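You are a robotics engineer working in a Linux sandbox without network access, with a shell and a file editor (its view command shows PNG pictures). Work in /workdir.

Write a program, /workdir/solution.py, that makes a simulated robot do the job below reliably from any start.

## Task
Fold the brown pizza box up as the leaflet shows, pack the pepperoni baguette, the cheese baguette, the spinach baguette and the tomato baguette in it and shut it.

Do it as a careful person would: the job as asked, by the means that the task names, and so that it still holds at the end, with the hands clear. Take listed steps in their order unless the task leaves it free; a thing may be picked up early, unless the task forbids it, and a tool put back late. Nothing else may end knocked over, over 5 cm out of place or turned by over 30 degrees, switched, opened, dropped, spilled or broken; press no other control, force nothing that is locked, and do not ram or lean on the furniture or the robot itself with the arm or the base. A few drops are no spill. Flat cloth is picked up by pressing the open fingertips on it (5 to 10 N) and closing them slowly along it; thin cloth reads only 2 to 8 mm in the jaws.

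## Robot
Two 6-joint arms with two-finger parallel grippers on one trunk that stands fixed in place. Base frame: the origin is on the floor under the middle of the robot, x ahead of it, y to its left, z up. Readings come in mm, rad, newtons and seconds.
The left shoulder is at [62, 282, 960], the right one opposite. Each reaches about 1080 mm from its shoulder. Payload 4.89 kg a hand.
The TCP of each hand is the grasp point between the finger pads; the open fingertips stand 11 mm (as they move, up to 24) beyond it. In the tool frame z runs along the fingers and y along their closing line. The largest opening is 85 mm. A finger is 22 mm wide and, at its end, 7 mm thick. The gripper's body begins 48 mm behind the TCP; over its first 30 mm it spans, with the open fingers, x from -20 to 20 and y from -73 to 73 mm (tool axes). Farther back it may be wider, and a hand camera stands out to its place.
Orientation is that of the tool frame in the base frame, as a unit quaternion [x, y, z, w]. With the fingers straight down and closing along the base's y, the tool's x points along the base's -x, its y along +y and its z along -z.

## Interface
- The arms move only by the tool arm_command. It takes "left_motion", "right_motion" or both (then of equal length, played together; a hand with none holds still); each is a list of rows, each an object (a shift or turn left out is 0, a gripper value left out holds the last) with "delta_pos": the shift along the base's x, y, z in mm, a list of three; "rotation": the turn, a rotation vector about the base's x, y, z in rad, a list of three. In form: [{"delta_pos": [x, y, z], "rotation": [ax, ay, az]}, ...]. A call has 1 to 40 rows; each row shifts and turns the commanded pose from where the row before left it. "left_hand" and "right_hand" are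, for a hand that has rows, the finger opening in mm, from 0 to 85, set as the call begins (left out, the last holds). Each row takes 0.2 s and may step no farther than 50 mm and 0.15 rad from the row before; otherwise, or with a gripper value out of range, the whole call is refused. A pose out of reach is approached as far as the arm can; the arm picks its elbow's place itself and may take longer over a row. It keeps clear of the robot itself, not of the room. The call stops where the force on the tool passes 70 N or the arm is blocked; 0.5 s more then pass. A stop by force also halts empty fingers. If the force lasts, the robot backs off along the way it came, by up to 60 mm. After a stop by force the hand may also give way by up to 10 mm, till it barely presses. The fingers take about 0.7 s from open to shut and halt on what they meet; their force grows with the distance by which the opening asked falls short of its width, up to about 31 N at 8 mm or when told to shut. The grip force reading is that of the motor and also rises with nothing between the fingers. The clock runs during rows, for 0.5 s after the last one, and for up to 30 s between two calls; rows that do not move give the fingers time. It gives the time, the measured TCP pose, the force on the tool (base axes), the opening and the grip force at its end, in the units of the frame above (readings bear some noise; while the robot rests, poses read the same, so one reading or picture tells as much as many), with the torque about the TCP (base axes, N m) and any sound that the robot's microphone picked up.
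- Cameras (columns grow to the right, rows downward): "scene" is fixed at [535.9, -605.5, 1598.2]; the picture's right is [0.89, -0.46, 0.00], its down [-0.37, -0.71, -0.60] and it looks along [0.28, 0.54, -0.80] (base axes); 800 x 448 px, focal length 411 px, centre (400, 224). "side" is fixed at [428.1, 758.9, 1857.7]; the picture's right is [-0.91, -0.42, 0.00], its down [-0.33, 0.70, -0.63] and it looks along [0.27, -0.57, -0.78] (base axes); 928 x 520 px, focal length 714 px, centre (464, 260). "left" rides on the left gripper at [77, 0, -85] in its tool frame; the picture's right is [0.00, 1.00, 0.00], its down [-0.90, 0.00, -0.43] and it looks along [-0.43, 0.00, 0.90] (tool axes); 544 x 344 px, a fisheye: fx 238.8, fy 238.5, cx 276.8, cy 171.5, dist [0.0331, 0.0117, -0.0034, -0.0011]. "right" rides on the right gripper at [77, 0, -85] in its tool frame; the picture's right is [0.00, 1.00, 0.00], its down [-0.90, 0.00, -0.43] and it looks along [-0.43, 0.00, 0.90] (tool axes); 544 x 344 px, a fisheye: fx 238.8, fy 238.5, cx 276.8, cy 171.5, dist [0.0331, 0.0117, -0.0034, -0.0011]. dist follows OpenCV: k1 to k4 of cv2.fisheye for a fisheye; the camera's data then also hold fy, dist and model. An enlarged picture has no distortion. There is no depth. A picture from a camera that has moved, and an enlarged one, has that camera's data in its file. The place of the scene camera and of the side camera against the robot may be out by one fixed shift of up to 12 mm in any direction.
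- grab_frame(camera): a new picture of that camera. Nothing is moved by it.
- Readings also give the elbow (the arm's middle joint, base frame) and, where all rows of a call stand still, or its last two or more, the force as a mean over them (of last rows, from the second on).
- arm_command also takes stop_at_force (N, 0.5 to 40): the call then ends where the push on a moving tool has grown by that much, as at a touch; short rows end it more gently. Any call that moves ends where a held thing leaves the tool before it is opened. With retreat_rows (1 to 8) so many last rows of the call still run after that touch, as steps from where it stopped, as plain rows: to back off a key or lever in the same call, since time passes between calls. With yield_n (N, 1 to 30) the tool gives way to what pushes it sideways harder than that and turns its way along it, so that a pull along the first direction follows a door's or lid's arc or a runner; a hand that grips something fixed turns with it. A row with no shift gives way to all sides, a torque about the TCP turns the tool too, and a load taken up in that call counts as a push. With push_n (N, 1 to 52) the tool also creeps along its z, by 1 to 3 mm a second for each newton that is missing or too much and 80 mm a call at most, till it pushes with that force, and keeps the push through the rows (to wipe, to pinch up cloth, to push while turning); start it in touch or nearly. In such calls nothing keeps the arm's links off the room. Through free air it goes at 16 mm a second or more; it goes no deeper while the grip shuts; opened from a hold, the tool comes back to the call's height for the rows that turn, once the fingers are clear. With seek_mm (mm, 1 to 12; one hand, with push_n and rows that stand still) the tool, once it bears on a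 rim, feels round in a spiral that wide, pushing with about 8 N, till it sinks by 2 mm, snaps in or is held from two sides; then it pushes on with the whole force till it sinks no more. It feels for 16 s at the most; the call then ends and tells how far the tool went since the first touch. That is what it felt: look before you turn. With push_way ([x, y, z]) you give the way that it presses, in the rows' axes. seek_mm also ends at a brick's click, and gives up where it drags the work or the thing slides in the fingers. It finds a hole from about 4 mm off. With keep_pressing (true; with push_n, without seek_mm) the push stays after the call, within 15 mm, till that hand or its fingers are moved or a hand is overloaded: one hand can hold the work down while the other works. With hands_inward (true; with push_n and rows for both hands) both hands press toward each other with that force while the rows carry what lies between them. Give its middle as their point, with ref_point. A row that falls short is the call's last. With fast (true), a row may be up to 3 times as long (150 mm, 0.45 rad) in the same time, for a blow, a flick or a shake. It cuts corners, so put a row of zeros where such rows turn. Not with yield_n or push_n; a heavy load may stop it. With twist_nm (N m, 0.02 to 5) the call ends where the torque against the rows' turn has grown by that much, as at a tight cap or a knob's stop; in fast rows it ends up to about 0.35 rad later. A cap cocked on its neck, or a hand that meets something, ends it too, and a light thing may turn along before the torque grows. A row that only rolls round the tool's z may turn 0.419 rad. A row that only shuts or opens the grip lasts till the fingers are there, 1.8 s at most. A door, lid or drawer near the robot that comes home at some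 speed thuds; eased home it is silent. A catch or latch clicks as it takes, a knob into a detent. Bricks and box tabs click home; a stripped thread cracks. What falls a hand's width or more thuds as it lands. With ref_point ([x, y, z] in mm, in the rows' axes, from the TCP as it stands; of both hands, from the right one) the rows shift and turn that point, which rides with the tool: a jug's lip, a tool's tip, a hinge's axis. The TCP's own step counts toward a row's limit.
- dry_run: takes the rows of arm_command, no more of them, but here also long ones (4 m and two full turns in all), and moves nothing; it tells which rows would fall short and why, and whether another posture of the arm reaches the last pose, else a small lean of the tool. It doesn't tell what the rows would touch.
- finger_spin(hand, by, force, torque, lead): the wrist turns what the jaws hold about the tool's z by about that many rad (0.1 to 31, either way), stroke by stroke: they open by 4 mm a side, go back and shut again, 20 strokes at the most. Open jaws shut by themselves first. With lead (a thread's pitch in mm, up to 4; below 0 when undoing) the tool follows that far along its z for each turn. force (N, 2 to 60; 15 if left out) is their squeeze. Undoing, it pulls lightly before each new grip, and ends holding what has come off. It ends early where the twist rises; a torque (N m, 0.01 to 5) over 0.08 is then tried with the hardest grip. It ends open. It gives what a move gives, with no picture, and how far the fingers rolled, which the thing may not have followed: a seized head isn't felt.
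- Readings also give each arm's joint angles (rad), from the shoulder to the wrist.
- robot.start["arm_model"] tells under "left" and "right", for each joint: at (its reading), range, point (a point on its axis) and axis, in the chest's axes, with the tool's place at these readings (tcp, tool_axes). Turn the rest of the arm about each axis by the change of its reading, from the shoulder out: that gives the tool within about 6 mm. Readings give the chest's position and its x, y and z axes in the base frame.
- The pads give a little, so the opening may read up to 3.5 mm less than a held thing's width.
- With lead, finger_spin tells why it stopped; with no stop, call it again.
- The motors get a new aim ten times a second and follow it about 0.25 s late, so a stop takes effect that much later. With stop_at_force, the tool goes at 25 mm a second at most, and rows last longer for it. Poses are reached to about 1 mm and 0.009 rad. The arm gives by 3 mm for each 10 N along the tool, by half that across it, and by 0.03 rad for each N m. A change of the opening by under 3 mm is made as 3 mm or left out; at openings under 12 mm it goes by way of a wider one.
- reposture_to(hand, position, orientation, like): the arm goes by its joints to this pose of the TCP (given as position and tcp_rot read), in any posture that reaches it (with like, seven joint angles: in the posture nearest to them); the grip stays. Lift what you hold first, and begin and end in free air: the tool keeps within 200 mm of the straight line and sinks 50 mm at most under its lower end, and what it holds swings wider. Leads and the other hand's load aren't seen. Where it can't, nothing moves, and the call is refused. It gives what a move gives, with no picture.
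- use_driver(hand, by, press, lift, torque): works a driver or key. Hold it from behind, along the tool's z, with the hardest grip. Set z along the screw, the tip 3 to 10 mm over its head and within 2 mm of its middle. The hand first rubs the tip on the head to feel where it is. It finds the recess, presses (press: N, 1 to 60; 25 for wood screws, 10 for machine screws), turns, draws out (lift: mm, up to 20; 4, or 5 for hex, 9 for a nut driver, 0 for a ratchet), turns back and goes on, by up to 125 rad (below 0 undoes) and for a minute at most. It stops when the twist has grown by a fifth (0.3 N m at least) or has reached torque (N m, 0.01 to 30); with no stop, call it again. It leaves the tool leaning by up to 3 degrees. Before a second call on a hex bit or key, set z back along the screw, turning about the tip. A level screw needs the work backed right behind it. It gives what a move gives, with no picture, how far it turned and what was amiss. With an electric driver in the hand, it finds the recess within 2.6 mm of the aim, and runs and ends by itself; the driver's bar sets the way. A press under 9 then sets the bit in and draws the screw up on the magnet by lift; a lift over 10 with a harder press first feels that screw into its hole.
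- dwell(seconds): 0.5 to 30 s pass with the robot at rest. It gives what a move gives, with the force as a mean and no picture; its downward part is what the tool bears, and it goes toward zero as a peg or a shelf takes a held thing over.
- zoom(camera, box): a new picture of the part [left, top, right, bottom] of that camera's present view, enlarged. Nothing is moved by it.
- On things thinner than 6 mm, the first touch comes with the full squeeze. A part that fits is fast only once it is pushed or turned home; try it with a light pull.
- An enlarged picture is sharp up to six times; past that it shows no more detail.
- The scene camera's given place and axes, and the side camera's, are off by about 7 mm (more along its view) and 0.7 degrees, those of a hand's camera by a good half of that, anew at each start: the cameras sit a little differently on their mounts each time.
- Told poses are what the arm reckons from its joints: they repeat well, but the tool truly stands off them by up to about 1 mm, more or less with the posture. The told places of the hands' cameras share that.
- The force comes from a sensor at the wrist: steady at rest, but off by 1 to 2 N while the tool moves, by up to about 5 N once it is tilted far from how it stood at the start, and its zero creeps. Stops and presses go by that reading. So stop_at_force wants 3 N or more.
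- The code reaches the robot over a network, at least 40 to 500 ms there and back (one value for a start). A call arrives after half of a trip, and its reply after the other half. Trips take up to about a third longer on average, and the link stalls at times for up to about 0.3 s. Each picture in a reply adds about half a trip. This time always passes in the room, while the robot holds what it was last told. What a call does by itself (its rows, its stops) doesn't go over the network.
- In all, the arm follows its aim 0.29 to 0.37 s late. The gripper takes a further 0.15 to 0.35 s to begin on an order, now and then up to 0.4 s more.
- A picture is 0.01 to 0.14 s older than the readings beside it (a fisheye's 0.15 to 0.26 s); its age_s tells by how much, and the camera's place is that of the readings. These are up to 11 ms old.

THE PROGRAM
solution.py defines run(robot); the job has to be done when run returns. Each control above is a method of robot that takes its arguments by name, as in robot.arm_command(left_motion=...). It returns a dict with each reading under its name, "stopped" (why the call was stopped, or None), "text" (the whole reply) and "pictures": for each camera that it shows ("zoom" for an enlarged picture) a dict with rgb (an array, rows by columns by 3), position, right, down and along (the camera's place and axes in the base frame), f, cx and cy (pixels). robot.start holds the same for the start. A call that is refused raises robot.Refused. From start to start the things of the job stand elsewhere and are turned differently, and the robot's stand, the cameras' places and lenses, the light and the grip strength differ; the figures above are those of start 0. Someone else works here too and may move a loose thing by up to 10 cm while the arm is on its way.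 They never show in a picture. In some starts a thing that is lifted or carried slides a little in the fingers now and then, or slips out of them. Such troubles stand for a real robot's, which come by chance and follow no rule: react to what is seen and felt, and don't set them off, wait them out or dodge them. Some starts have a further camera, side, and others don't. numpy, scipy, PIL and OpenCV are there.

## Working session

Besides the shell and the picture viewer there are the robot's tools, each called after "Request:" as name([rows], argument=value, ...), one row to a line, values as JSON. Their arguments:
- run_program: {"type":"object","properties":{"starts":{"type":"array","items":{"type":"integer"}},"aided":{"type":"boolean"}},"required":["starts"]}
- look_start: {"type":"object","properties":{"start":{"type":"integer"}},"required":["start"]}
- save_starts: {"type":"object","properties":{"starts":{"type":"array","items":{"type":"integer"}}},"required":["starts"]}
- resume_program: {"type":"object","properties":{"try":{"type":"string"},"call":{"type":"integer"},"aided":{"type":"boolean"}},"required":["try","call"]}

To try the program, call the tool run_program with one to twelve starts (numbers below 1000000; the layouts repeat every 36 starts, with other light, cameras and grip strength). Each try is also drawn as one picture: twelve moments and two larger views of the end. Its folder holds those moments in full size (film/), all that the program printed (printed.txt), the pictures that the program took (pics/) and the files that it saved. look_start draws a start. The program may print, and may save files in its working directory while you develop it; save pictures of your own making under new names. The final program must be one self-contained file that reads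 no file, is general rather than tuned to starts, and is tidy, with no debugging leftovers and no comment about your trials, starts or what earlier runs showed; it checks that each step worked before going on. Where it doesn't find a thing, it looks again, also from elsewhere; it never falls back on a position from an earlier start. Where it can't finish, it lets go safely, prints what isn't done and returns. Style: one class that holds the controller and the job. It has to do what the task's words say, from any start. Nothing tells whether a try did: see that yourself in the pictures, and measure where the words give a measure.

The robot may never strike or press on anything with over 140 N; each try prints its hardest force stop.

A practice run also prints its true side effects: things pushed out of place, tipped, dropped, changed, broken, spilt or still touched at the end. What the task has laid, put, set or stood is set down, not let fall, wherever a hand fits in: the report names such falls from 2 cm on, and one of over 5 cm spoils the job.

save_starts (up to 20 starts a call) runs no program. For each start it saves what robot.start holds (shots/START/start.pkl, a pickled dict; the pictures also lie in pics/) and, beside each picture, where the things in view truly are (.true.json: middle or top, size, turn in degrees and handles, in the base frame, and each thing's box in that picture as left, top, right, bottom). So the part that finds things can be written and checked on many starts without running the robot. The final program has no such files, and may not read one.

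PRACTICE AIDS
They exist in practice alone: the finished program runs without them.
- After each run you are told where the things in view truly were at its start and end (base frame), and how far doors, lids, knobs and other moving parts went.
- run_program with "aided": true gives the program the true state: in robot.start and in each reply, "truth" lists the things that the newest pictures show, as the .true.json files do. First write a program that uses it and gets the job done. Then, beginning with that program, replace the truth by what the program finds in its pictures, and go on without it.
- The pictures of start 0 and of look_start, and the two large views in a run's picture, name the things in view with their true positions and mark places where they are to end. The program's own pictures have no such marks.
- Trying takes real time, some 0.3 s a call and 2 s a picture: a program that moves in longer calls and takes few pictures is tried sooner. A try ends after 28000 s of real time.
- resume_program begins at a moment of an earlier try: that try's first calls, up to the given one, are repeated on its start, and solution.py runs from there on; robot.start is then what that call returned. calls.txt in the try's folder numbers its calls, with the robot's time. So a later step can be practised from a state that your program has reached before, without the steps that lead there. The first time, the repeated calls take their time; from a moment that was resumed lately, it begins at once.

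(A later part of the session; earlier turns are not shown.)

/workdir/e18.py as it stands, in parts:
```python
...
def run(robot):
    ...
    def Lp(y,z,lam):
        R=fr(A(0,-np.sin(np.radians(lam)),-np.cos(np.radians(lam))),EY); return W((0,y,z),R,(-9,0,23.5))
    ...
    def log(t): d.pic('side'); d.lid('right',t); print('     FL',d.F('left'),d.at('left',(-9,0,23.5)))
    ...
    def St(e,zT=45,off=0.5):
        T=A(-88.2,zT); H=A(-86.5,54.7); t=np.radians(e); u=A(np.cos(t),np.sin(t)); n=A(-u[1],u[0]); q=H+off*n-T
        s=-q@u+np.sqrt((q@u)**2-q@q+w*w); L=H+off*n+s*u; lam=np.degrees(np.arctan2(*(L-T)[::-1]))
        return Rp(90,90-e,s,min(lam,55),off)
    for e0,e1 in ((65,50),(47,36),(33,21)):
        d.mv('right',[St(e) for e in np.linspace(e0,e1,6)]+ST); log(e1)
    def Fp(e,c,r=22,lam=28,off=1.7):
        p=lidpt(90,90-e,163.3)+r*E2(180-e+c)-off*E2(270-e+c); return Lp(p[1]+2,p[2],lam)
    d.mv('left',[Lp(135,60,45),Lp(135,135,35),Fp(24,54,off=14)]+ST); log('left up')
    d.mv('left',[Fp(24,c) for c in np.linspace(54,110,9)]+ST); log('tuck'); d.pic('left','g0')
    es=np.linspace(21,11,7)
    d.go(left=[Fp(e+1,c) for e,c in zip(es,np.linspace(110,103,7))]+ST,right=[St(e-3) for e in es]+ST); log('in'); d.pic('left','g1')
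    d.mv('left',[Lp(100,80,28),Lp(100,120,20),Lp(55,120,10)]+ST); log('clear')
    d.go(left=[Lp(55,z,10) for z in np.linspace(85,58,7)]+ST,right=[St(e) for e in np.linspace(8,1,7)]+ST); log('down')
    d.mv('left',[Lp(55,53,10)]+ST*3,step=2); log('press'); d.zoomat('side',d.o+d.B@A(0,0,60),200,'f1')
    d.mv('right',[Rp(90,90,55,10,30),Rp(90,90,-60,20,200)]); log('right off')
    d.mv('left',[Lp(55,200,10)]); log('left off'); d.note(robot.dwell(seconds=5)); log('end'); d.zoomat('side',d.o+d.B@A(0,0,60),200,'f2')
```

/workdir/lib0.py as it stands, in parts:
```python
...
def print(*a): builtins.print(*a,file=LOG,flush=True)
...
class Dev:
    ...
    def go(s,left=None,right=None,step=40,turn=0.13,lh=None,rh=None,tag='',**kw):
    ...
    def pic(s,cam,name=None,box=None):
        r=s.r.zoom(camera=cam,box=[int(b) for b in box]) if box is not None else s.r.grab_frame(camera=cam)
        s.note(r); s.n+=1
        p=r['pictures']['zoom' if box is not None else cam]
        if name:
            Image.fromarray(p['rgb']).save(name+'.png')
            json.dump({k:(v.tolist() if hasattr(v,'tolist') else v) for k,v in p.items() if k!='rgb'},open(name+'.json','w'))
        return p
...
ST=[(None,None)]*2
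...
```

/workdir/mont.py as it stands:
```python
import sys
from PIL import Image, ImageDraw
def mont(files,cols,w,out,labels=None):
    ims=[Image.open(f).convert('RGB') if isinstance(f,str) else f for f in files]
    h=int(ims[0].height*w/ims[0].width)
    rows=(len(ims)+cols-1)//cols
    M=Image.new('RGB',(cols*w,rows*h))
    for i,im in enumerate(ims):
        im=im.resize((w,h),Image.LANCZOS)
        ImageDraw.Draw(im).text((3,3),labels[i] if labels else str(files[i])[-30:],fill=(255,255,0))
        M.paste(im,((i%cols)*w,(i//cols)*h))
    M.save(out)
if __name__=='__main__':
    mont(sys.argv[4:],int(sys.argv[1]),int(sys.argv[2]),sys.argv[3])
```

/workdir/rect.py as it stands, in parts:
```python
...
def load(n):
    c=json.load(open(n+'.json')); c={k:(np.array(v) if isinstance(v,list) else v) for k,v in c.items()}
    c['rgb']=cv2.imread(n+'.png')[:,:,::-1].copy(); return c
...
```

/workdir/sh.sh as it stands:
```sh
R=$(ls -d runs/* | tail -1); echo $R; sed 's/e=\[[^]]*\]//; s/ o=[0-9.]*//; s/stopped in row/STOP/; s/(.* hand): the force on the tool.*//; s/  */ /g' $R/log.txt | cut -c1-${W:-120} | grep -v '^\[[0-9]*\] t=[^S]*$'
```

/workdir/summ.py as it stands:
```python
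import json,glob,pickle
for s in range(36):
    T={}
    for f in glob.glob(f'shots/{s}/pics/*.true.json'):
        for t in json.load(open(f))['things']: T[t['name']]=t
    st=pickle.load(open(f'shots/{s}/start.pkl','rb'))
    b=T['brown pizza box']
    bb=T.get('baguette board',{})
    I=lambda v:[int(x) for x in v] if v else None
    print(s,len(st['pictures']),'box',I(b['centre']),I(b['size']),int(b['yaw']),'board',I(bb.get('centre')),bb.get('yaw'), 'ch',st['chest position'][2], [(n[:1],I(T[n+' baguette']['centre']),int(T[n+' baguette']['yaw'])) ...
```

Request:
resume_program(try="044_start14", call=297, aided=true)

```text
start 14: the program ran to its end; ended at 730 s after 38 calls; force stops 0; side effects: none; picture: runs/046_start14/film.png
truly, at the start (base frame, mm): brown pizza box middle [713.0, -110.0, 741.0], turned 172.0 degrees; pepperoni baguette middle [664.0, 251.0, 757.0], turned -108.0 degrees; brown pizza box inside top [713.0, -112.0, 743.0], turned 172.0 degrees; cheese baguette middle [739.0, 224.0, 757.0], turned -113.0 degrees; spinach baguette middle [814.0, 196.0, 757.0], turned -109.0 degrees; tomato baguette middle [889.0, 168.0, 757.0], turned -111.0 degrees; brown pizza box right back ear middle [553.0, -201.0, 741.0], turned to 0.0 degrees (shut 90.0, open 0.0); brown pizza box right side middle [569.0, -89.0, 741.0], turned to 0.0 degrees (shut 90.0, open 0.0); brown pizza box right lid wing middle [547.0, -313.0, 741.0], turned to 0.0 degrees (shut 90.0, open 0.0); brown pizza box back wall middle [697.0, -223.0, 741.0], turned to -0.0 degrees (shut 90.0, open 0.0); brown pizza box right front ear middle [586.0, 22.0, 741.0], turned to -0.0 degrees (shut 90.0, open 0.0); brown pizza box lid middle [681.0, -329.0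, 741.0], turned to 0.0 degrees (shut 90.0, open 0.0); baguette board middle [777.0, 210.0, 744.0], turned -110.0 degrees; brown pizza box front wall middle [730.0, 2.0, 741.0], turned to -0.0 degrees (shut 90.0, open 0.0); brown pizza box inner wall middle [738.0, 60.0, 741.0], turned to -0.0 degrees (shut 90.0, open 0.0); brown pizza box wall top middle [734.0, 31.0, 741.0], turned to -0.0 degrees (shut 90.0, open 0.0)
truly, at the end (base frame, mm): brown pizza box middle [720.0, -112.0, 741.0], turned 172.0 degrees; brown pizza box lid flap middle [709.0, -188.0, 961.0], turned to 18.1 degrees (shut 90.0, open 0.0); brown pizza box lid middle [705.0, -215.0, 862.0], turned to 52.5 degrees (shut 90.0, open 0.0); brown pizza box wall top middle [731.0, -29.0, 795.0], turned to 87.6 degrees (shut 90.0, open 0.0); brown pizza box front wall middle [732.0, -26.0, 768.0], turned to 89.5 degrees (shut 90.0, open 0.0); brown pizza box right lid wing middle [594.0, -179.0, 861.0], turned to 89.1 degrees (shut 90.0, open 0.0); brown pizza box left lid wing middle [822.0, -211.0, 861.0], turned to 88.6 degrees (shut 90.0, open 0.0); brown pizza box right side middle [601.0, -95.0, 768.0], turned to 89.2 degrees (shut 90.0, open 0.0); brown pizza box left side middle [838.0, -128.0, 768.0], turned to 89.2 degrees (shut 90.0, open 0.0); brown pizza box back wall middle [705.0, -215.0, 762.0], turned to 49.2 degrees (shut 90.0, open 0.0); brown pizza box right back ear middle [619.0, -184.0, 768.0], turned to 86.4 degrees (shut 90.0, open 0.0); baguette board middle [777.0, 210.0, 744.0], turned -110.0 degrees; leaflet middle [1071.0, -239.0, 873.0], turned -80.0 degrees
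truly, parts that move: brown pizza box right back ear turns from 90 (shut) to 0 (open) degrees: 0 at the start, 0 to 90.1 on the way, 86.4 at the end; brown pizza box right side turns from 90 (shut) to 0 (open) degrees: 0 at the start, 0 to 89.2 on the way, 89.2 at the end; brown pizza box right lid wing turns from 90 (shut) to 0 (open) degrees: 0 at the start, 0 to 89.1 on the way, 89.1 at the end; brown pizza box back wall turns from 90 (shut) to 0 (open) degrees: -0 at the start, -0 to 90.5 on the way, 49.2 at the end; brown pizza box right front ear turns from 90 (shut) to 0 (open) degrees: -0 at the start, -0 to -0 on the way, -0 at the end; brown pizza box lid turns from 90 (shut) to 0 (open) degrees: 0 at the start, 0 to 89.1 on the way, 52.5 at the end; brown pizza box front wall turns from 90 (shut) to 0 (open) degrees: -0 at the start, -0 to 89.5 on the way, 89.5 at the end; brown pizza box inner wall turns from 90 (shut) to 0 (open) degrees: -0 at the start, -0 to 93.1 on the way, 91.6 at the end
```

```bash
cd /workdir && W=200 sh sh.sh
```

```text
runs/046_start14
 ang wt=86 llw=91 lf=54 l=10 iw=93 ls=89 fw=90 lbe=85 lfe=90 bw=39 [719, -112, 741, 172]
 ang wt=86 llw=91 lf=54 l=10 iw=93 ls=89 fw=90 lbe=85 lfe=90 bw=39 [719, -112, 741, 172]
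behind tip [ -1.4 -257.1 94.2] F [-1.4 0.5 0.8] bw,lid,flap 39.2? 10.0 53.8 wings 89.1 90.7 ears 85.1? 85.1? [-0. -0.1 1. ] 
 FL [-1.3 0.9 0.3] [ 0.2 91.4 41.6]
s1 tip [ -0.4 -117.2 165.1] F [-1.5 0.4 0.3] bw,lid,flap 74.1 16.5 53.8 wings 89.1 90.7 ears 85.1? 85.1? [-0. -0.1 1. ] 
 FL [-2.1 0.6 0.9] [ 0.5 91.1 41.4]
s2 tip [ -0.7 -76.6 84.3] F [-1.2 0.1 1.6] bw,lid,flap 90.4 20.3 53.8? wings 89.1 90.7 ears 89.9 89.9 [-0. -0.1 1. ] 
 FL [-1.9 0.7 0.6] [ 0.5 91. 41.4]
50 tip [ -0.6 -57. 70.3] F [-0.5 -2. 1.7] bw,lid,flap 90.5 38.7 53.8? wings 89.1 90.7 ears 90.1 90.1 [-0.2 0.9 1. ] 
 FL [-2.1 2.1 0.5] [ 0.6 91.3 41.5]
36 tip [ -0.5 -52. 62.3] F [-1. -1.5 1.8] bw,lid,flap 90.5 53.2 53.7 wings 89.1 90.7? ears 90.0 90.0 [-0.2 0.9 1. ] 
 FL [-1.8 2.1 0.3] [ 0.5 91.3 41.5]
21 tip [ -0.2 -48.7 54.2] F [-1.2 -1.4 1.7] bw,lid,flap 90.5 67.7 53.7 wings 89.1? 90.7 ears 90.0 90.0 [-0.2 0.9 1. ] 
 FL [-2.2 2.1 0.7] [ 0.5 91.3 41.5]
left up tip [ -0.3 -48.6 54.1] F [-1.5 -0.2 1.7] bw,lid,flap 90.5 68.0 53.7 wings 89.1 90.7 ears 90.0 90.0 [-0.2 0.9 1. ] 
 FL [-1.2 0.9 0.7] [ -0.6 91.8 122. ]
tuck tip [ 0.3 -50.5 53.4] F [ 0.1 -5.9 0.4] bw,lid,flap 85.6 73.9 83.5 wings 89.1? 90.7 ears 89.3 89.3 [1. 0.1 1. ] 
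 FL [-2. 8. 2.4] [ 0.8 72. 99.4]
in tip [ 0.3 -48.5 51. ] F [-2.1 -5.3 10.4] bw,lid,flap 86.2 78.1 83.4 wings 89.1 90.7? ears 89.3 89.3 [1. 0.1 1. ] 
 FL [-0.9 8.8 11.1] [ 1.4 80.7 72.1]
[24] t=709.9 l tip=[ -0.4 109.2 100.3] F=[-0.7 1. 0. ] STOP 3 (right hand): the held thing left the tool;
clear tip [ -0.8 -47.8 45.8] F [-1. 0.2 0.9] bw,lid,flap 90.1 81.4 54.1 wings 89.1 88.8 ears 89.7 89.7 [1. 0.1 1. ] 
 FL [-0.7 0.5 0. ] [ 0.1 54.5 120.6]
down tip [ -0.8 -48.2 40.9] F [ 0.1 -1.2 0.9] bw,lid,flap 89.9 88.7 6.3 wings 89.1 88.8? ears 89.6 89.6 [1. 0.1 1. ] 
 FL [-3.3 2.7 10.7] [-0.2 55.3 63.6]
press tip [ -1. -48.2 40.8] F [-0. -1.1 0. ] bw,lid,flap 89.9 88.9 2.9 wings 89.1 88.8? ears 89.6 89.6 [1. 0.1 1. ] 
 FL [-6.1 2. 19.6] [ 0. 55.2 62.8]
right off tip [ -1.1 -177.1 232.8] F [-0.8 1.2 -0.8] bw,lid,flap 89.8 89.1 -0.6 wings 89.1 88.6 ears 89.6? 89.6? [1. 0.1 1. ] 
 FL [-5.5 1.9 18.8] [ 0. 55.2 62.5]
left off tip [ -0.1 -177.5 232.7] F [-0.7 0.7 -0.2] bw,lid,flap 49.2 52.5 18.1 wings 89.1 88.6 ears 89.6? 89.6? [1. 0.1 1. ] 
 FL [-0.2 0.5 0.2] [ -0.5 55.4 199.8]
end tip [ -0.1 -177.5 232.7] F [-0.7 0.7 -0.2] bw,lid,flap 49.2 52.5 18.1 wings 89.1 88.6 ears 89.6? 89.6? [1. 0.1 1. ] 
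 FL [-0.2 0.5 0.2] [ -0.5 55.4 199.8]
```

```bash
cd /workdir && python3 - <<'EOF'
s=open('e18.py').read()
s=s.replace("def Fp(e,c,r=22,","def Fp(e,c,r=32,")
s=s.replace("Fp(24,54,off=14)","Fp(22,54,off=14)").replace("[Fp(24,c) for c in np.linspace(54,110,9)]","[Fp(22,c) for c in np.linspace(54,112,9)]")
s=s.replace("""    es=np.linspace(21,11,7)
    d.go(left=[Fp(e+1,c) for e,c in zip(es,np.linspace(110,103,7))]+ST,right=[St(e-3) for e in es]+ST); log('in'); d.pic('left','g1')""",
"""    es=np.linspace(21,11,7)
    d.go(left=[Lp(72,z,28) for z in np.linspace(82,66,7)]+ST,right=[St(e-3) for e in es]+ST); log('in'); d.pic('left','g1')""")
open('e18.py','w').write(s)
EOF
cat lib0.py e18.py > solution.py
```

```text
(no output)
```

Request:
resume_program(try="044_start14", call=297, aided=true)

```text
start 14: the program ran to its end; ended at 731 s after 38 calls; force stops 0; side effects: none; picture: runs/047_start14/film.png
truly, at the start (base frame, mm): brown pizza box middle [713.0, -110.0, 741.0], turned 172.0 degrees; pepperoni baguette middle [664.0, 251.0, 757.0], turned -108.0 degrees; brown pizza box inside top [713.0, -112.0, 743.0], turned 172.0 degrees; cheese baguette middle [739.0, 224.0, 757.0], turned -113.0 degrees; spinach baguette middle [814.0, 196.0, 757.0], turned -109.0 degrees; tomato baguette middle [889.0, 168.0, 757.0], turned -111.0 degrees; brown pizza box right back ear middle [553.0, -201.0, 741.0], turned to 0.0 degrees (shut 90.0, open 0.0); brown pizza box right side middle [569.0, -89.0, 741.0], turned to 0.0 degrees (shut 90.0, open 0.0); brown pizza box right lid wing middle [547.0, -313.0, 741.0], turned to 0.0 degrees (shut 90.0, open 0.0); brown pizza box back wall middle [697.0, -223.0, 741.0], turned to -0.0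 degrees (shut 90.0, open 0.0); brown pizza box right front ear middle [586.0, 22.0, 741.0], turned to -0.0 degrees (shut 90.0, open 0.0); brown pizza box lid middle [681.0, -329.0, 741.0], turned to 0.0 degrees (shut 90.0, open 0.0); baguette board middle [777.0, 210.0, 744.0], turned -110.0 degrees; brown pizza box front wall middle [730.0, 2.0, 741.0], turned to -0.0 degrees (shut 90.0, open 0.0); brown pizza box inner wall middle [738.0, 60.0, 741.0], turned to -0.0 degrees (shut 90.0, open 0.0); brown pizza box wall top middle [734.0, 31.0, 741.0], turned to -0.0 degrees (shut 90.0, open 0.0)
truly, at the end (base frame, mm): brown pizza box middle [720.0, -110.0, 741.0], turned 172.0 degrees; brown pizza box wall top middle [731.0, -27.0, 795.0], turned to 86.1 degrees (shut 90.0, open 0.0); brown pizza box lid middle [719.0, -117.0, 791.0], turned to 94.6 degrees (shut 90.0, open 0.0); brown pizza box inner wall middle [731.0, -31.0, 769.0], turned to 93.1 degrees (shut 90.0, open 0.0); brown pizza box front wall middle [732.0, -24.0, 768.0], turned to 89.5 degrees (shut 90.0, open 0.0); brown pizza box lid flap middle [730.0, -35.0, 766.0], turned to 85.2 degrees (shut 90.0, open 0.0); brown pizza box right lid wing middle [605.0, -98.0, 770.0], turned to 88.7 degrees (shut 90.0, open 0.0); brown pizza box left lid wing middle [833.0, -130.0, 770.0], turned to 88.5 degrees (shut 90.0, open 0.0); brown pizza box right side middle [602.0, -93.0, 768.0], turned to 89.7 degrees (shut 90.0, open 0.0); brown pizza box left side middle [838.0, -126.0, 768.0], turned to 89.7 degrees (shut 90.0, open 0.0); brown pizza box back wall middle [708.0, -196.0, 768.0], turned to 87.7 degrees (shut 90.0, open 0.0); baguette board middle [777.0, 210.0, 744.0], turned -110.0 degrees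; leaflet middle [1071.0, -239.0, 873.0], turned -80.0 degrees
truly, parts that move: brown pizza box right back ear turns from 90 (shut) to 0 (open) degrees: 0 at the start, 0 to 90.1 on the way, 89.7 at the end; brown pizza box right side turns from 90 (shut) to 0 (open) degrees: 0 at the start, 0 to 89.7 on the way, 89.7 at the end; brown pizza box right lid wing turns from 90 (shut) to 0 (open) degrees: 0 at the start, 0 to 89.1 on the way, 88.7 at the end; brown pizza box back wall turns from 90 (shut) to 0 (open) degrees: -0 at the start, -0 to 90.5 on the way, 87.7 at the end; brown pizza box right front ear turns from 90 (shut) to 0 (open) degrees: -0 at the start, -0 to -0 on the way, -0 at the end; brown pizza box lid turns from 90 (shut) to 0 (open) degrees: 0 at the start, 0 to 94.6 on the way, 94.6 at the end; brown pizza box front wall turns from 90 (shut) to 0 (open) degrees: -0 at the start, -0 to 89.5 on the way, 89.5 at the end; brown pizza box inner wall turns from 90 (shut) to 0 (open) degrees: -0 at the start, -0 to 93.1 on the way, 93.1 at the end
```

```bash
cd /workdir && W=200 sh sh.sh | tail -22
```

```text
 FL [-2. 3.1 0.1] [ 0.3 91.4 41.7]
21 tip [ -0.1 -49.4 54.2] F [-0.4 -0.9 1.6] bw,lid,flap 90.5 67.6 53.7 wings 89.1? 90.7 ears 90.0 90.0 [-0.2 0.9 1. ] 
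 FL [-1.8 2.5 0.4] [ 0.3 91.4 41.7]
left up tip [ -0.4 -49. 54.3] F [-1.6 0.1 1.5] bw,lid,flap 90.5 68.1 53.7 wings 89.1 90.7 ears 90.0 90.0 [-0.2 0.9 1. ] 
 FL [-1.2 0.2 0.5] [ 0.2 102.1 110. ]
tuck tip [ -0.5 -49.9 53.8] F [-1. -3.3 0.1] bw,lid,flap 86.5 72.9 103.3 wings 89.1 90.7? ears 89.4 89.4 [-0.2 0.9 1. ] 
 FL [-1.2 5.5 1.1] [ 0.2 70.9 82.8]
in tip [ -0.3 -48.7 47.9] F [-1.5 -3.6 6. ] bw,lid,flap 86.7 81.9 101.1 wings 89.1 90.7? ears 89.4 89.4 [0.8 1.1 1. ] 
 FL [-0.1 5.4 0.5] [-0.2 74.5 63.5]
[24] t=710.5 l tip=[ 0.3 91.8 115.6] F=[-0.5 0.5 0.3] STOP 4 (right hand): the held thing left the tool;
clear tip [ -0.4 -48.9 46.9] F [-1.5 -0.4 1.3] bw,lid,flap 86.9 83.8 92.2 wings 89.1 89.0 ears 89.4 89.4 [0.7 2.1 1. ] 
 FL [-0.7 0.5 0.2] [ -0.4 54.9 120.1]
down tip [ -0.1 -49.2 41.7] F [-0.5 0.6 0.5] bw,lid,flap 87.7 93.0 86.7 wings 88.7 89.0? ears 89.6 89.6 [0.7 2.1 1. ] 
 FL [-0.3 0.1 1.8] [-0.6 55.3 57.9]
press tip [ -0.1 -49.2 41.8] F [-0.6 0.7 0.5] bw,lid,flap 87.8 94.6 85.2 wings 88.7 89.0? ears 89.7 89.6 [0.7 2.1 1. ] 
 FL [-0.5 0.1 1.9] [-0.4 55.3 53.4]
right off tip [ -0.1 -179.2 233.1] F [-0.9 1. -0.1] bw,lid,flap 87.7 94.6 85.2 wings 88.7 88.5 ears 89.7? 89.6? [0.7 2.1 1. ] 
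 FL [-1.4 0.7 2.6] [-0.4 55.2 53.4]
left off tip [ -0.1 -178.5 233.3] F [-1. 0.6 -0.2] bw,lid,flap 87.7 94.6 85.2 wings 88.7 88.5 ears 89.7? 89.6? [0.7 2.1 1. ] 
 FL [-0.3 0.4 -0.4] [ -0.2 55.7 200.4]
end tip [ -0.1 -178.5 233.3] F [-1. 0.6 -0.2] bw,lid,flap 87.7 94.6 85.2 wings 88.7 88.5 ears 89.7? 89.6? [0.7 2.1 1. ] 
 FL [-0.3 0.4 -0.4] [ -0.2 55.7 200.4]
```

```bash
cd /workdir
cat e6.py; echo ------; cat e7.py; echo -----; cat e8.py; echo -----; sed -n '/^def run/,$p' runs/025_start14/solution.py; echo ----; sed -n '/^def run/,$p' runs/027_start14/solution.py
```

```text
def run(robot):
    d=Exp(robot); d.setup(); W=d.W
    RL=rx(-35)@rz(90)@DOWN
    d.hold('left',(0,50),RL)
    d.pic('left')
    d.lift('right',(-119,-20),(-1,0),53,(0,-1),152,'right side')
    d.lift('right',(119,-20),(1,0),53,(0,-1),152,'left side')
    d.look('scene')
    R=rz(90)@DOWN
    d.ear('right',-1,-1,85,140,R)
    d.ear('right',1,-1,85,140,R)
    d.rise('left',200); d.rise('right',200)
    d.mv('left',d.glide('left',W((0,200,200),rz(-90)@DOWN)))
    d.look('scene')
    RR=rx(35)@rz(-90)@DOWN
    d.hold('right',(0,-55),RR)
    d.pic('right')
    R=rx(-10)@rz(-90)@DOWN
    d.ear('left',-1,1,85,140,R)
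    d.ear('left',1,1,85,140,ry(-12)@R)
    d.look('side'); d.pic('left')
    R,F,H0,pre=d.seat('left',(0,86.5),(0,1),110,(-1,0),opening=50)
    def P(a,r,dz=0):
        t=np.radians(a); return W(H0+A(0,r*np.cos(t),max(0,r*np.sin(t)-dz)),R,F)
    r1=lambda a: np.interp(a,[0,22,45],[110-pre,108-pre,97])
    d.mv('left',[P(a,r1(a)) for a in np.linspace(0,29,12)[1:]]+ST*6); d.fw('left',F,'s1')
    d.mv('left',[P(27,108),P(15,113),P(0,115)]+ST); d.fw('left',F,'back')
    r2=lambda a: np.interp(a,[0,22,45,70,85,100],[110-pre,108-pre,101,99,88,85])
    a0=0
    for a1 in (0,35,70,85,100,110):
        d.mv('left',[P(a,r2(a)) for a in np.linspace(a0,a1,8)[1:]]+ST); a0=a1; d.fw('left',F,a1)
    d.note(robot.dwell(seconds=5)); d.fw('left',F,'dwell')
    d.mv('left',[P(a,90) for a in np.linspace(100,70,4)[1:]]+[W((0,150,130),R,F)]+ST,tag='out'); d.fw('left',F,'out')
------
def run(robot):
    d=Exp(robot); d.setup(); W=d.W
    d.pic('left')
    R=rz(90)@DOWN
    d.ear('right',-1,-1,88,135,R)
    d.ear('right',1,-1,88,135,R)
    d.rise('left',200); d.rise('right',200)
    d.mv('left',d.glide('left',W((0,200,200),rz(-90)@DOWN)))
    d.look('scene')
    RR=rx(35)@rz(-90)@DOWN
    d.hold('right',(0,-55),RR)
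    d.pic('right')
    R=rx(-10)@rz(-90)@DOWN
    d.ear('left',-1,1,88,135,R)
    d.ear('left',1,1,88,135,ry(-12)@R)
    d.look('side'); d.pic('left')
    R,F,H0,pre=d.seat('left',(0,86.5),(0,1),110,(-1,0),opening=50)
    def P(a,r,dz=0):
        t=np.radians(a); return W(H0+A(0,r*np.cos(t),max(0,r*np.sin(t)-dz)),R,F)
    r1=lambda a: np.interp(a,[0,22,45],[110-pre,108-pre,97])
    d.mv('left',[P(a,r1(a)) for a in np.linspace(0,29,12)[1:]]+ST*6); d.fw('left',F,'s1')
    d.mv('left',[P(27,108),P(15,113),P(0,115)]+ST); d.fw('left',F,'back')
    r2=lambda a: np.interp(a,[0,22,45,70,85,100],[110-pre,108-pre,101,99,88,85])
    a0=0
    for a1 in (0,35,70,85,100,110):
        d.mv('left',[P(a,r2(a)) for a in np.linspace(a0,a1,8)[1:]]+ST); a0=a1; d.fw('left',F,a1)
    d.note(robot.dwell(seconds=5)); d.fw('left',F,'dwell')
    d.mv('left',[P(a,90) for a in np.linspace(100,70,4)[1:]]+[W((0,150,130),R,F)]+ST,tag='out'); d.fw('left',F,'out')
-----
def run(robot):
    d=Exp(robot); d.setup(); W=d.W; d.look('side'); d.pic('left')
    R,F,H0,pre=d.seat('left',(0,86.5),(0,1),110,(-1,0),opening=50)
    def P(a,r,dz=0):
        t=np.radians(a); return W(H0+A(0,r*np.cos(t),max(0,r*np.sin(t)-dz)),R,F)
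    r1=lambda a: np.interp(a,[0,22,45],[110-pre,108-pre,97])
    d.mv('left',[P(a,r1(a)) for a in np.linspace(0,30,12)[1:]]+ST*8); d.fw('left',F,'s1')
    d.mv('left',[P(27,108),P(15,113),P(0,115)]+ST); d.fw('left',F,'back')
    r2=lambda a: np.interp(a,[0,22,45,70,90,110,122],[110-pre,108-pre,97,89,83,78,74])
    a0=0
    for a1 in (0,45,90,110,122):
        d.mv('left',[P(a,r2(a)) for a in np.linspace(a0,a1,9)[1:]]+ST); a0=a1; d.fw('left',F,a1)
    d.note(robot.dwell(seconds=5)); d.fw('left',F,'dwell')
    d.mv('left',[P(110,82),P(95,90),P(80,110),W((0,150,130),R,F)]+ST,tag='out'); d.fw('left',F,'out')
    R0=frame([0,0,-1],np.cross([0,0,-1],[-1,0,0])); sg=np.sign(R0[1,1])
    def U(y,z,lam,w): return W((0,y,z),rx(-lam)@R0,(0,-sg*w/2,reach_tip(w)))
    def show(w,tag): d.fw('left',(0,-sg*w/2,reach_tip(w)),tag); r=d.last; print('     ',r['left_opening'],r['left_finger_force'],[l[:80] for l in r['text'].split('\n') if 'sound' in l or 'click' in l])
    d.mv('left',[U(150,120,30,46),U(140,85,30,46)],46)
    for y,z,lam,w in ((100,86,30,46),(75,81,30,46),(58,70,25,46),(50,57,20,46),(50,48,15,44),(54,40,10,38),(59,33,6,32),(65,27,3,26),(72,22,0,19),(78,18,0,12),(83,18,0,0)):
        d.mv('left',[U(y,z,lam,w)]+ST,w,step=6); show(w,(y,z))
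        if (y,z)==(54,40): d.zoomat('side',d.o+d.B@A(0,70,40),140,'fa')
    d.mv('left',ST*2); show(w,'end')
    d.zoomat('side',d.o+d.B@A(0,70,40),140,'fb')
    d.mv('left',ST*2,30); show(30,'open')
    d.rise('left',150); show(30,'up')
    d.zoomat('side',d.o+d.B@A(0,70,40),140,'fc')
-----
def run(robot):
    d=Exp(robot); d.setup(); W=d.W; d.look('side'); d.pic('left')
    R0=frame([0,0,-1],np.cross([0,0,-1],[-1,0,0])); sg=np.sign(R0[1,1])
    def U(y,z,lam,w): return W((0,y,z),rx(-lam)@R0,(0,-sg*w/2,reach_tip(w)))
    def show(w,tag): d.fw('left',(0,-sg*w/2,reach_tip(w)),tag); r=d.last; print('     ',r['left_opening'],r['left_finger_force'],[l[:80] for l in r['text'].split('\n') if 'sound' in l or 'click' in l])
    d.mv('left',[U(150,120,30,58),U(140,88,30,58)],58)
    for y,z,lam,w in ((95,90,30,58),(68,86,30,58),(49,74,25,58),(39,57,20,58),(41,40,14,53),(48,27,8,45),(58,17,3,34),(68,13,0,23),(76,11,0,12),(83,11,0,0)):
        d.mv('left',[U(y,z,lam,w)]+ST,w,step=6); show(w,(y,z))
    d.mv('left',ST*2); show(w,'end')
    d.zoomat('side',d.o+d.B@A(0,70,40),140,'fb')
    d.mv('left',ST*2,30); show(30,'open')
    d.rise('left',150); show(30,'up')
    d.zoomat('side',d.o+d.B@A(0,70,40),140,'fc')
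----
def run(robot):
    d=Exp(robot); d.setup(); W=d.W; d.look('side'); d.pic('left')
    R0=frame([0,0,-1],np.cross([0,0,-1],[-1,0,0])); sg=np.sign(R0[1,1])
    def U(y,z,lam,w): return W((0,y,z),rx(-lam)@R0,(0,-sg*w/2,reach_tip(w)))
    def show(w,tag): d.fw('left',(0,-sg*w/2,reach_tip(w)),tag); r=d.last; print('     ',r['left_opening'],r['left_finger_force'],[l[:80] for l in r['text'].split('\n') if 'sound' in l or 'click' in l or 'hear' in l])
    def Q(lam,dz=0,dy=0):
        p,R=p0,Rq; c=p+R@A(0,0,14); Rn=d.B@rx(-lam)@d.B.T@R
        return (c-Rn@A(0,0,14)+d.B@A(0,dy,dz),Rn)
    d.mv('left',ST,0); show(18,'start'); d.sync('left'); p0,Rq=d.cmd['left']
    for k in range(2):
        d.last=robot.dwell(seconds=5); d.note(d.last); show(18,'dwell')
    for lam in (6,12,0,-6,0,8,0,8,0):
        d.mv('left',[Q(lam,2,-3)]+ST); show(14,f'lam{lam}')
    d.mv('left',ST*2,30); show(30,'open')
    d.rise('left',150); show(30,'up')
```

```bash
cd /workdir && cat geo.py | head -60; cat rect.py; python3 summ.py | head -40
```

```text
import json,glob,pickle,numpy as np,collections
D=collections.defaultdict(lambda:collections.defaultdict(list))
for s in range(36):
    T={}
    for f in glob.glob(f'shots/{s}/pics/*.true.json'):
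        for t in json.load(open(f))['things']: T[t['name']]=t
    b=T['brown pizza box']
    # refine yaw
    pts=[t for n,t in T.items() if 'pivot' in t]
    lid=T.get('brown pizza box lid'); iw=T.get('brown pizza box inner wall')
    if not lid or not iw: continue
    v=np.array(iw['centre'])-lid['centre']; v=v/np.linalg.norm(v)
    ey=v; ex=np.array([v[1],-v[0],0]); R=np.array([ex,ey,[0,0,1]])
    c=np.array(b['centre']); c[2]=740
    for n,t in T.items():
        if 'pizza' not in n: continue
        for k in ['centre','pivot','top']:
            if k in t: D[n][k].append(R@(np.array(t[k])-c))
        if 'axis' in t: D[n]['axis'].append(R@np.array(t['axis'])); D[n]['so'].append(t['shut_open'])
        if 'handles' in t: D[n]['h'].append(R@(np.array(t['handles'][0])-c))
np.set_printoptions(precision=1,suppress=True)
for n,d in D.items():
    print(n[16:],len(d['centre']),{k:str(np.mean(v,0)) for k,v in d.items() if len(v)})
import numpy as np, json, cv2
def load(n):
    c=json.load(open(n+'.json')); c={k:(np.array(v) if isinstance(v,list) else v) for k,v in c.items()}
    c['rgb']=cv2.imread(n+'.png')[:,:,::-1].copy(); return c
def project(c,P):
    d=np.asarray(P,float)-c['position']; x,y,z=d@c['right'],d@c['down'],d@c['along']
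    if c.get('model')=='fisheye':
        r=np.hypot(x,y)+1e-9; t=np.arctan2(r,z); k=c['dist']; td=t*(1+k[0]*t**2+k[1]*t**4+k[2]*t**6+k[3]*t**8)
        return np.stack([c['cx']+c['f']*td*x/r,c['cy']+c['fy']*td*y/r],-1)
    return np.stack([c['cx']+c['f']*x/z,c['cy']+c['f']*y/z],-1)
def rectify(c,o,yaw,xr,yr,s,z):
    X,Y=np.meshgrid(np.arange(xr[0],xr[1],1/s),np.arange(yr[1],yr[0],-1/s))
    a=np.radians(yaw); P=np.stack([o[0]+X*np.cos(a)-Y*np.sin(a),o[1]+X*np.sin(a)+Y*np.cos(a),0*X+z],-1)
    uv=(project(c,P)-0.5).astype(np.float32)
    return cv2.remap(c['rgb'],uv[...,0],uv[...,1],cv2.INTER_LINEAR)
0 4 box [746, -124, 741] [238, 173, 3] -177 board [860, 281, 744] 128.0 ch 959.8 [('p', [954, 356, 757], 130), ('t', [766, 207, 757], 127)] [130, 46, 19] []
1 4 box [699, -186, 741] [238, 173, 3] -160 board None None ch 959.9 [('p', [976, 142, 757], 34), ('t', [847, 345, 757], 31)] [130, 46, 19] []
2 4 box [769, -273, 741] [238, 173, 3] -144 board [743, 127, 744] 116.0 ch 959.9 [('p', [850, 180, 757], 118), ('t', [635, 74, 757], 115)] [130, 46, 19] []
3 4 box [751, -99, 741] [238, 173, 3] 168 board [817, 289, 744] -174.0 ch 960.0 [('p', [805, 408, 757], -172), ('t', [829, 169, 757], -175)] [130, 46, 19] []
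4 4 box [774, -271, 741] [238, 173, 3] 165 board [880, 164, 744] 108.0 ch 959.7 [('p', [994, 202, 757], 110), ('t', [766, 127, 757], 107)] [130, 46, 19] []
5 4 box [811, -95, 741] [238, 173, 3] -170 board [863, 234, 744] 61.0 ch 960.0 [('p', [969, 177, 757], 63), ('t', [758, 292, 757], 60)] [130, 46, 19] []
6 4 box [792, -128, 741] [238, 173, 3] -173 board [830, 286, 744] 133.0 ch 960.1 [('p', [918, 368, 757], 135), ('t', [743, 204, 757], 132)] [130, 46, 19] []
7 4 box [809, -248, 741] [238, 173, 3] -152 board [587, 114, 744] 135.0 ch 960.0 [('p', [672, 199, 757], 137), ('t', [502, 29, 757], 134)] [130, 46, 19] []
8 4 box [742, -119, 741] [238, 173, 3] 177 board [831, 294, 744] 128.0 ch 960.0 [('p', [926, 369, 757], 130), ('t', [737, 220, 757], 127)] [130, 46, 19] []
9 4 box [767, -220, 741] [238, 173, 3] -146 board [602, 110, 744] 126.0 ch 960.0 [('p', [699, 182, 757], 128), ('t', [505, 39, 757], 125)] [130, 46, 19] []
10 4 box [786, -150, 741] [238, 173, 3] -172 board [840, 285, 744] -51.0 ch 960.0 [('p', [747, 209, 757], -49), ('t', [933, 361, 757], -52)] [130, 46, 19] []
11 4 box [784, -180, 741] [238, 173, 3] 166 board [805, 158, 744] -81.0 ch 959.9 [('p', [686, 139, 757], -79), ('t', [923, 177, 757], -82)] [130, 46, 19] []
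12 4 box [770, -15, 741] [238, 173, 3] 171 board [743, 306, 744] 108.0 ch 959.9 [('p', [857, 343, 757], 110), ('t', [628, 269, 757], 107)] [130, 46, 19] []
13 4 box [770, -134, 741] [238, 173, 3] 170 board None None ch 960.0 [('p', [653, 269, 757], -115), ('t', [867, 160, 757], -118)] [130, 46, 19] []
14 4 box [713, -110, 741] [238, 173, 3] 172 board [777, 210, 744] -110.0 ch 960.1 [('p', [664, 251, 757], -108), ('t', [889, 168, 757], -111)] [130, 46, 19] []
15 4 box [730, -281, 741] [238, 173, 3] 152 board [762, 143, 744] 37.0 ch 960.1 [('p', [834, 46, 757], 39), ('t', [690, 239, 757], 36)] [130, 46, 19] []
16 4 box [782, -188, 741] [238, 173, 3] -142 board [516, 113, 744] 154.0 ch 960.2 [('p', [568, 221, 757], 156), ('t', [464, 5, 757], 153)] [130, 46, 19] []
17 4 box [718, -256, 741] [238, 173, 3] -164 board [715, 148, 744] 163.0 ch 960.0 [('p', [749, 262, 757], 165), ('t', [680, 33, 757], 162)] [130, 46, 19] []
18 4 box [725, -110, 741] [238, 173, 3] 148 board [730, 321, 744] -82.0 ch 960.1 [('p', [611, 305, 757], -80), ('t', [849, 336, 757], -83)] [130, 46, 19] []
19 4 box [723, -277, 741] [238, 173, 3] -174 board [781, 151, 744] -19.0 ch 959.9 [('p', [742, 38, 757], -17), ('t', [819, 265, 757], -20)] [130, 46, 19] []
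20 4 box [788, -227, 741] [238, 173, 3] 178 board None None ch 960.0 [('p', [995, 46, 757], 51), ('t', [813, 203, 757], 48)] [130, 46, 19] []
21 4 box [708, -230, 741] [238, 173, 3] 164 board [823, 162, 744] 74.0 ch 960.2 [('p', [939, 130, 757], 76), ('t', [708, 194, 757], 73)] [130, 46, 19] []
22 4 box [733, -357, 741] [238, 173, 3] 179 board None None ch 959.9 [('p', [986, 35, 757], 78), ('t', [753, 93, 757], 75)] [130, 46, 19] []
23 4 box [726, -190, 741] [238, 173, 3] 178 board None None ch 960.0 [('p', [1005, 347, 757], 146), ('t', [863, 153, 757], 143)] [130, 46, 19] []
24 4 box [751, -117, 741] [238, 173, 3] -176 board [779, 267, 744] -158.0 ch 960.2 [('p', [733, 378, 757], -156), ('t', [824, 156, 757], -159)] [130, 46, 19] []
25 4 box [781, -129, 741] [238, 173, 3] 180 board [912, 193, 744] -97.0 ch 960.0 [('p', [793, 208, 757], -95), ('t', [1031, 178, 757], -98)] [130, 46, 19] []
26 4 box [720, -238, 741] [238, 173, 3] -172 board [834, 245, 744] -84.0 ch 960.1 [('p', [715, 233, 757], -82), ('t', [954, 257, 757], -85)] [130, 46, 19] []
27 4 box [818, -234, 741] [238, 173, 3] -167 board [643, 122, 744] 180.0 ch 960.0 [('p', [643, 242, 757], -178), ('t', [642, 2, 757], 179)] [130, 46, 19] []
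28 4 box [737, -159, 741] [238, 173, 3] 178 board None None ch 960.1 [('p', [948, 113, 757], 85), ('t', [710, 143, 757], 82)] [130, 46, 19] []
29 4 box [757, -249, 741] [238, 173, 3] 180 board [770, 221, 744] -161.0 ch 960.0 [('p', [731, 335, 757], -159), ('t', [809, 107, 757], -162)] [130, 46, 19] []
30 4 box [774, -168, 741] [238, 173, 3] -166 board [776, 131, 744] -77.0 ch 960.1 [('p', [659, 104, 757], -75), ('t', [892, 158, 757], -78)] [130, 46, 19] []
31 4 box [793, -255, 741] [238, 173, 3] 148 board [843, 149, 744] 39.0 ch 960.0 [('p', [919, 56, 757], 41), ('t', [768, 242, 757], 38)] [130, 46, 19] []
32 4 box [794, -263, 741] [238, 173, 3] 180 board [861, 138, 744] -23.0 ch 959.9 [('p', [813, 28, 757], -21), ('t', [909, 248, 757], -24)] [130, 46, 19] []
33 4 box [700, -184, 741] [238, 173, 3] -160 board [696, 204, 744] 22.0 ch 960.0 [('p', [740, 93, 757], 24), ('t', [651, 316, 757], 21)] [130, 46, 19] []
34 4 box [806, -251, 741] [238, 173, 3] 179 board None None ch 960.1 [('p', [1076, 172, 757], 113), ('t', [852, 87, 757], 110)] [130, 46, 19] []
35 4 box [766, -232, 741] [238, 173, 3] -168 board [848, 117, 744] -101.0 ch 960.0 [('p', [731, 140, 757], -99), ('t', [966, 93, 757], -102)] [130, 46, 19] []
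```

```bash
cd /workdir && cat maps.py; ls shots/0 shots/0/pics; python3 - <<'EOF'
import glob
from mont import mont
S=[5,7,12,16,18,22,27,31,34]
mont([glob.glob(f'shots/{s}/pics/*scene.png')[0] for s in S],3,520,'v/m.png',[str(s) for s in S])
EOF
```

```text
from rect import *
import glob,sys
tiles=[]
for s in map(int,sys.argv[1:]):
    acc=None
    for cam in ['side','scene']:
        c=load(f'shots/{s}/pics/000_{cam}'); im=rectify(c,(0,0),-90,(-650,750),(300,1300),0.27,740)
        if acc is None: acc=im
        else:
            m=im.sum(2)>0; acc[m]=im[m]
    acc=np.ascontiguousarray(acc[:,:,::-1])
    U=lambda x,y:(int((-y+650)*.27),int((1300-x)*.27))
    for by in (420,-420): cv2.circle(acc,U(60,by),int(926*.27),(0,255,0),1)
    for x in range(400,1300,100): cv2.circle(acc,U(x,0),1,(0,0,255),2)
    cv2.putText(acc,str(s),(3,15),0,0.5,(0,255,255),2)
    tiles.append(acc)
cv2.imwrite('v/a.png',np.vstack([np.hstack(tiles[i:i+4]) for i in range(0,len(tiles),4)]))
shots/0:
pics
start.pkl

shots/0/pics:
000_left.json
000_left.png
000_left.true.json
000_right.json
000_right.png
000_right.true.json
000_scene.json
000_scene.png
000_scene.true.json
000_side.json
000_side.png
000_side.true.json
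```

View /workdir/v/m.png

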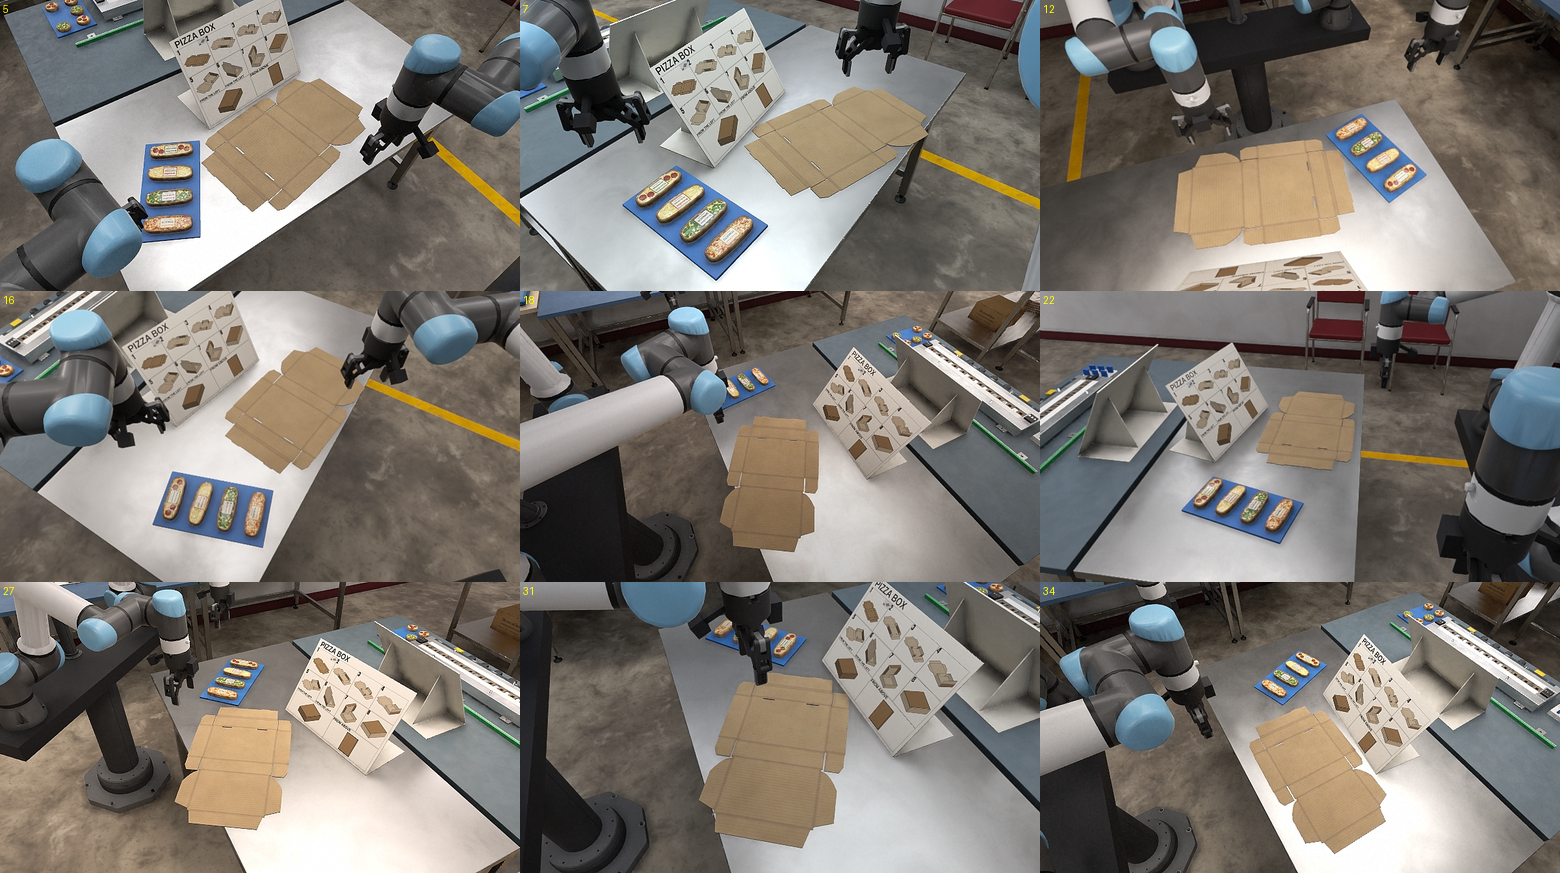

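```bash
cd /workdir && cat > t3.py <<'EOF'
import json,glob,numpy as np
names=set()
for i in range(36):
    T={}
    for f in glob.glob(f'shots/{i}/pics/*.true.json'):
        for t in json.load(open(f))['things']: T[t['name']]=t
    names|=set(T)
    b=T['brown pizza box']; l=T.get('leaflet')
    if l:
        d=np.array(l['centre'][:2])-b['centre'][:2]
        print(i,'box',b['centre'][:2],b['yaw']%360-180,'leaf',l['centre'],l['yaw']+90,'bearing %.0f'%np.degrees(np.arctan2(l['centre'][1],l['centre'][0])),'rel',d,l['size'] if i<2 else '')
print(l,[n for n in names if 'pizza box' not in n])
EOF
python3 t3.py; python3 maps.py 2 5 7 9 12 16 18 20 22 27 31 34
```

```text
None ['cheese baguette', 'spinach baguette', 'tomato baguette', 'pepperoni baguette', 'baguette board']
```

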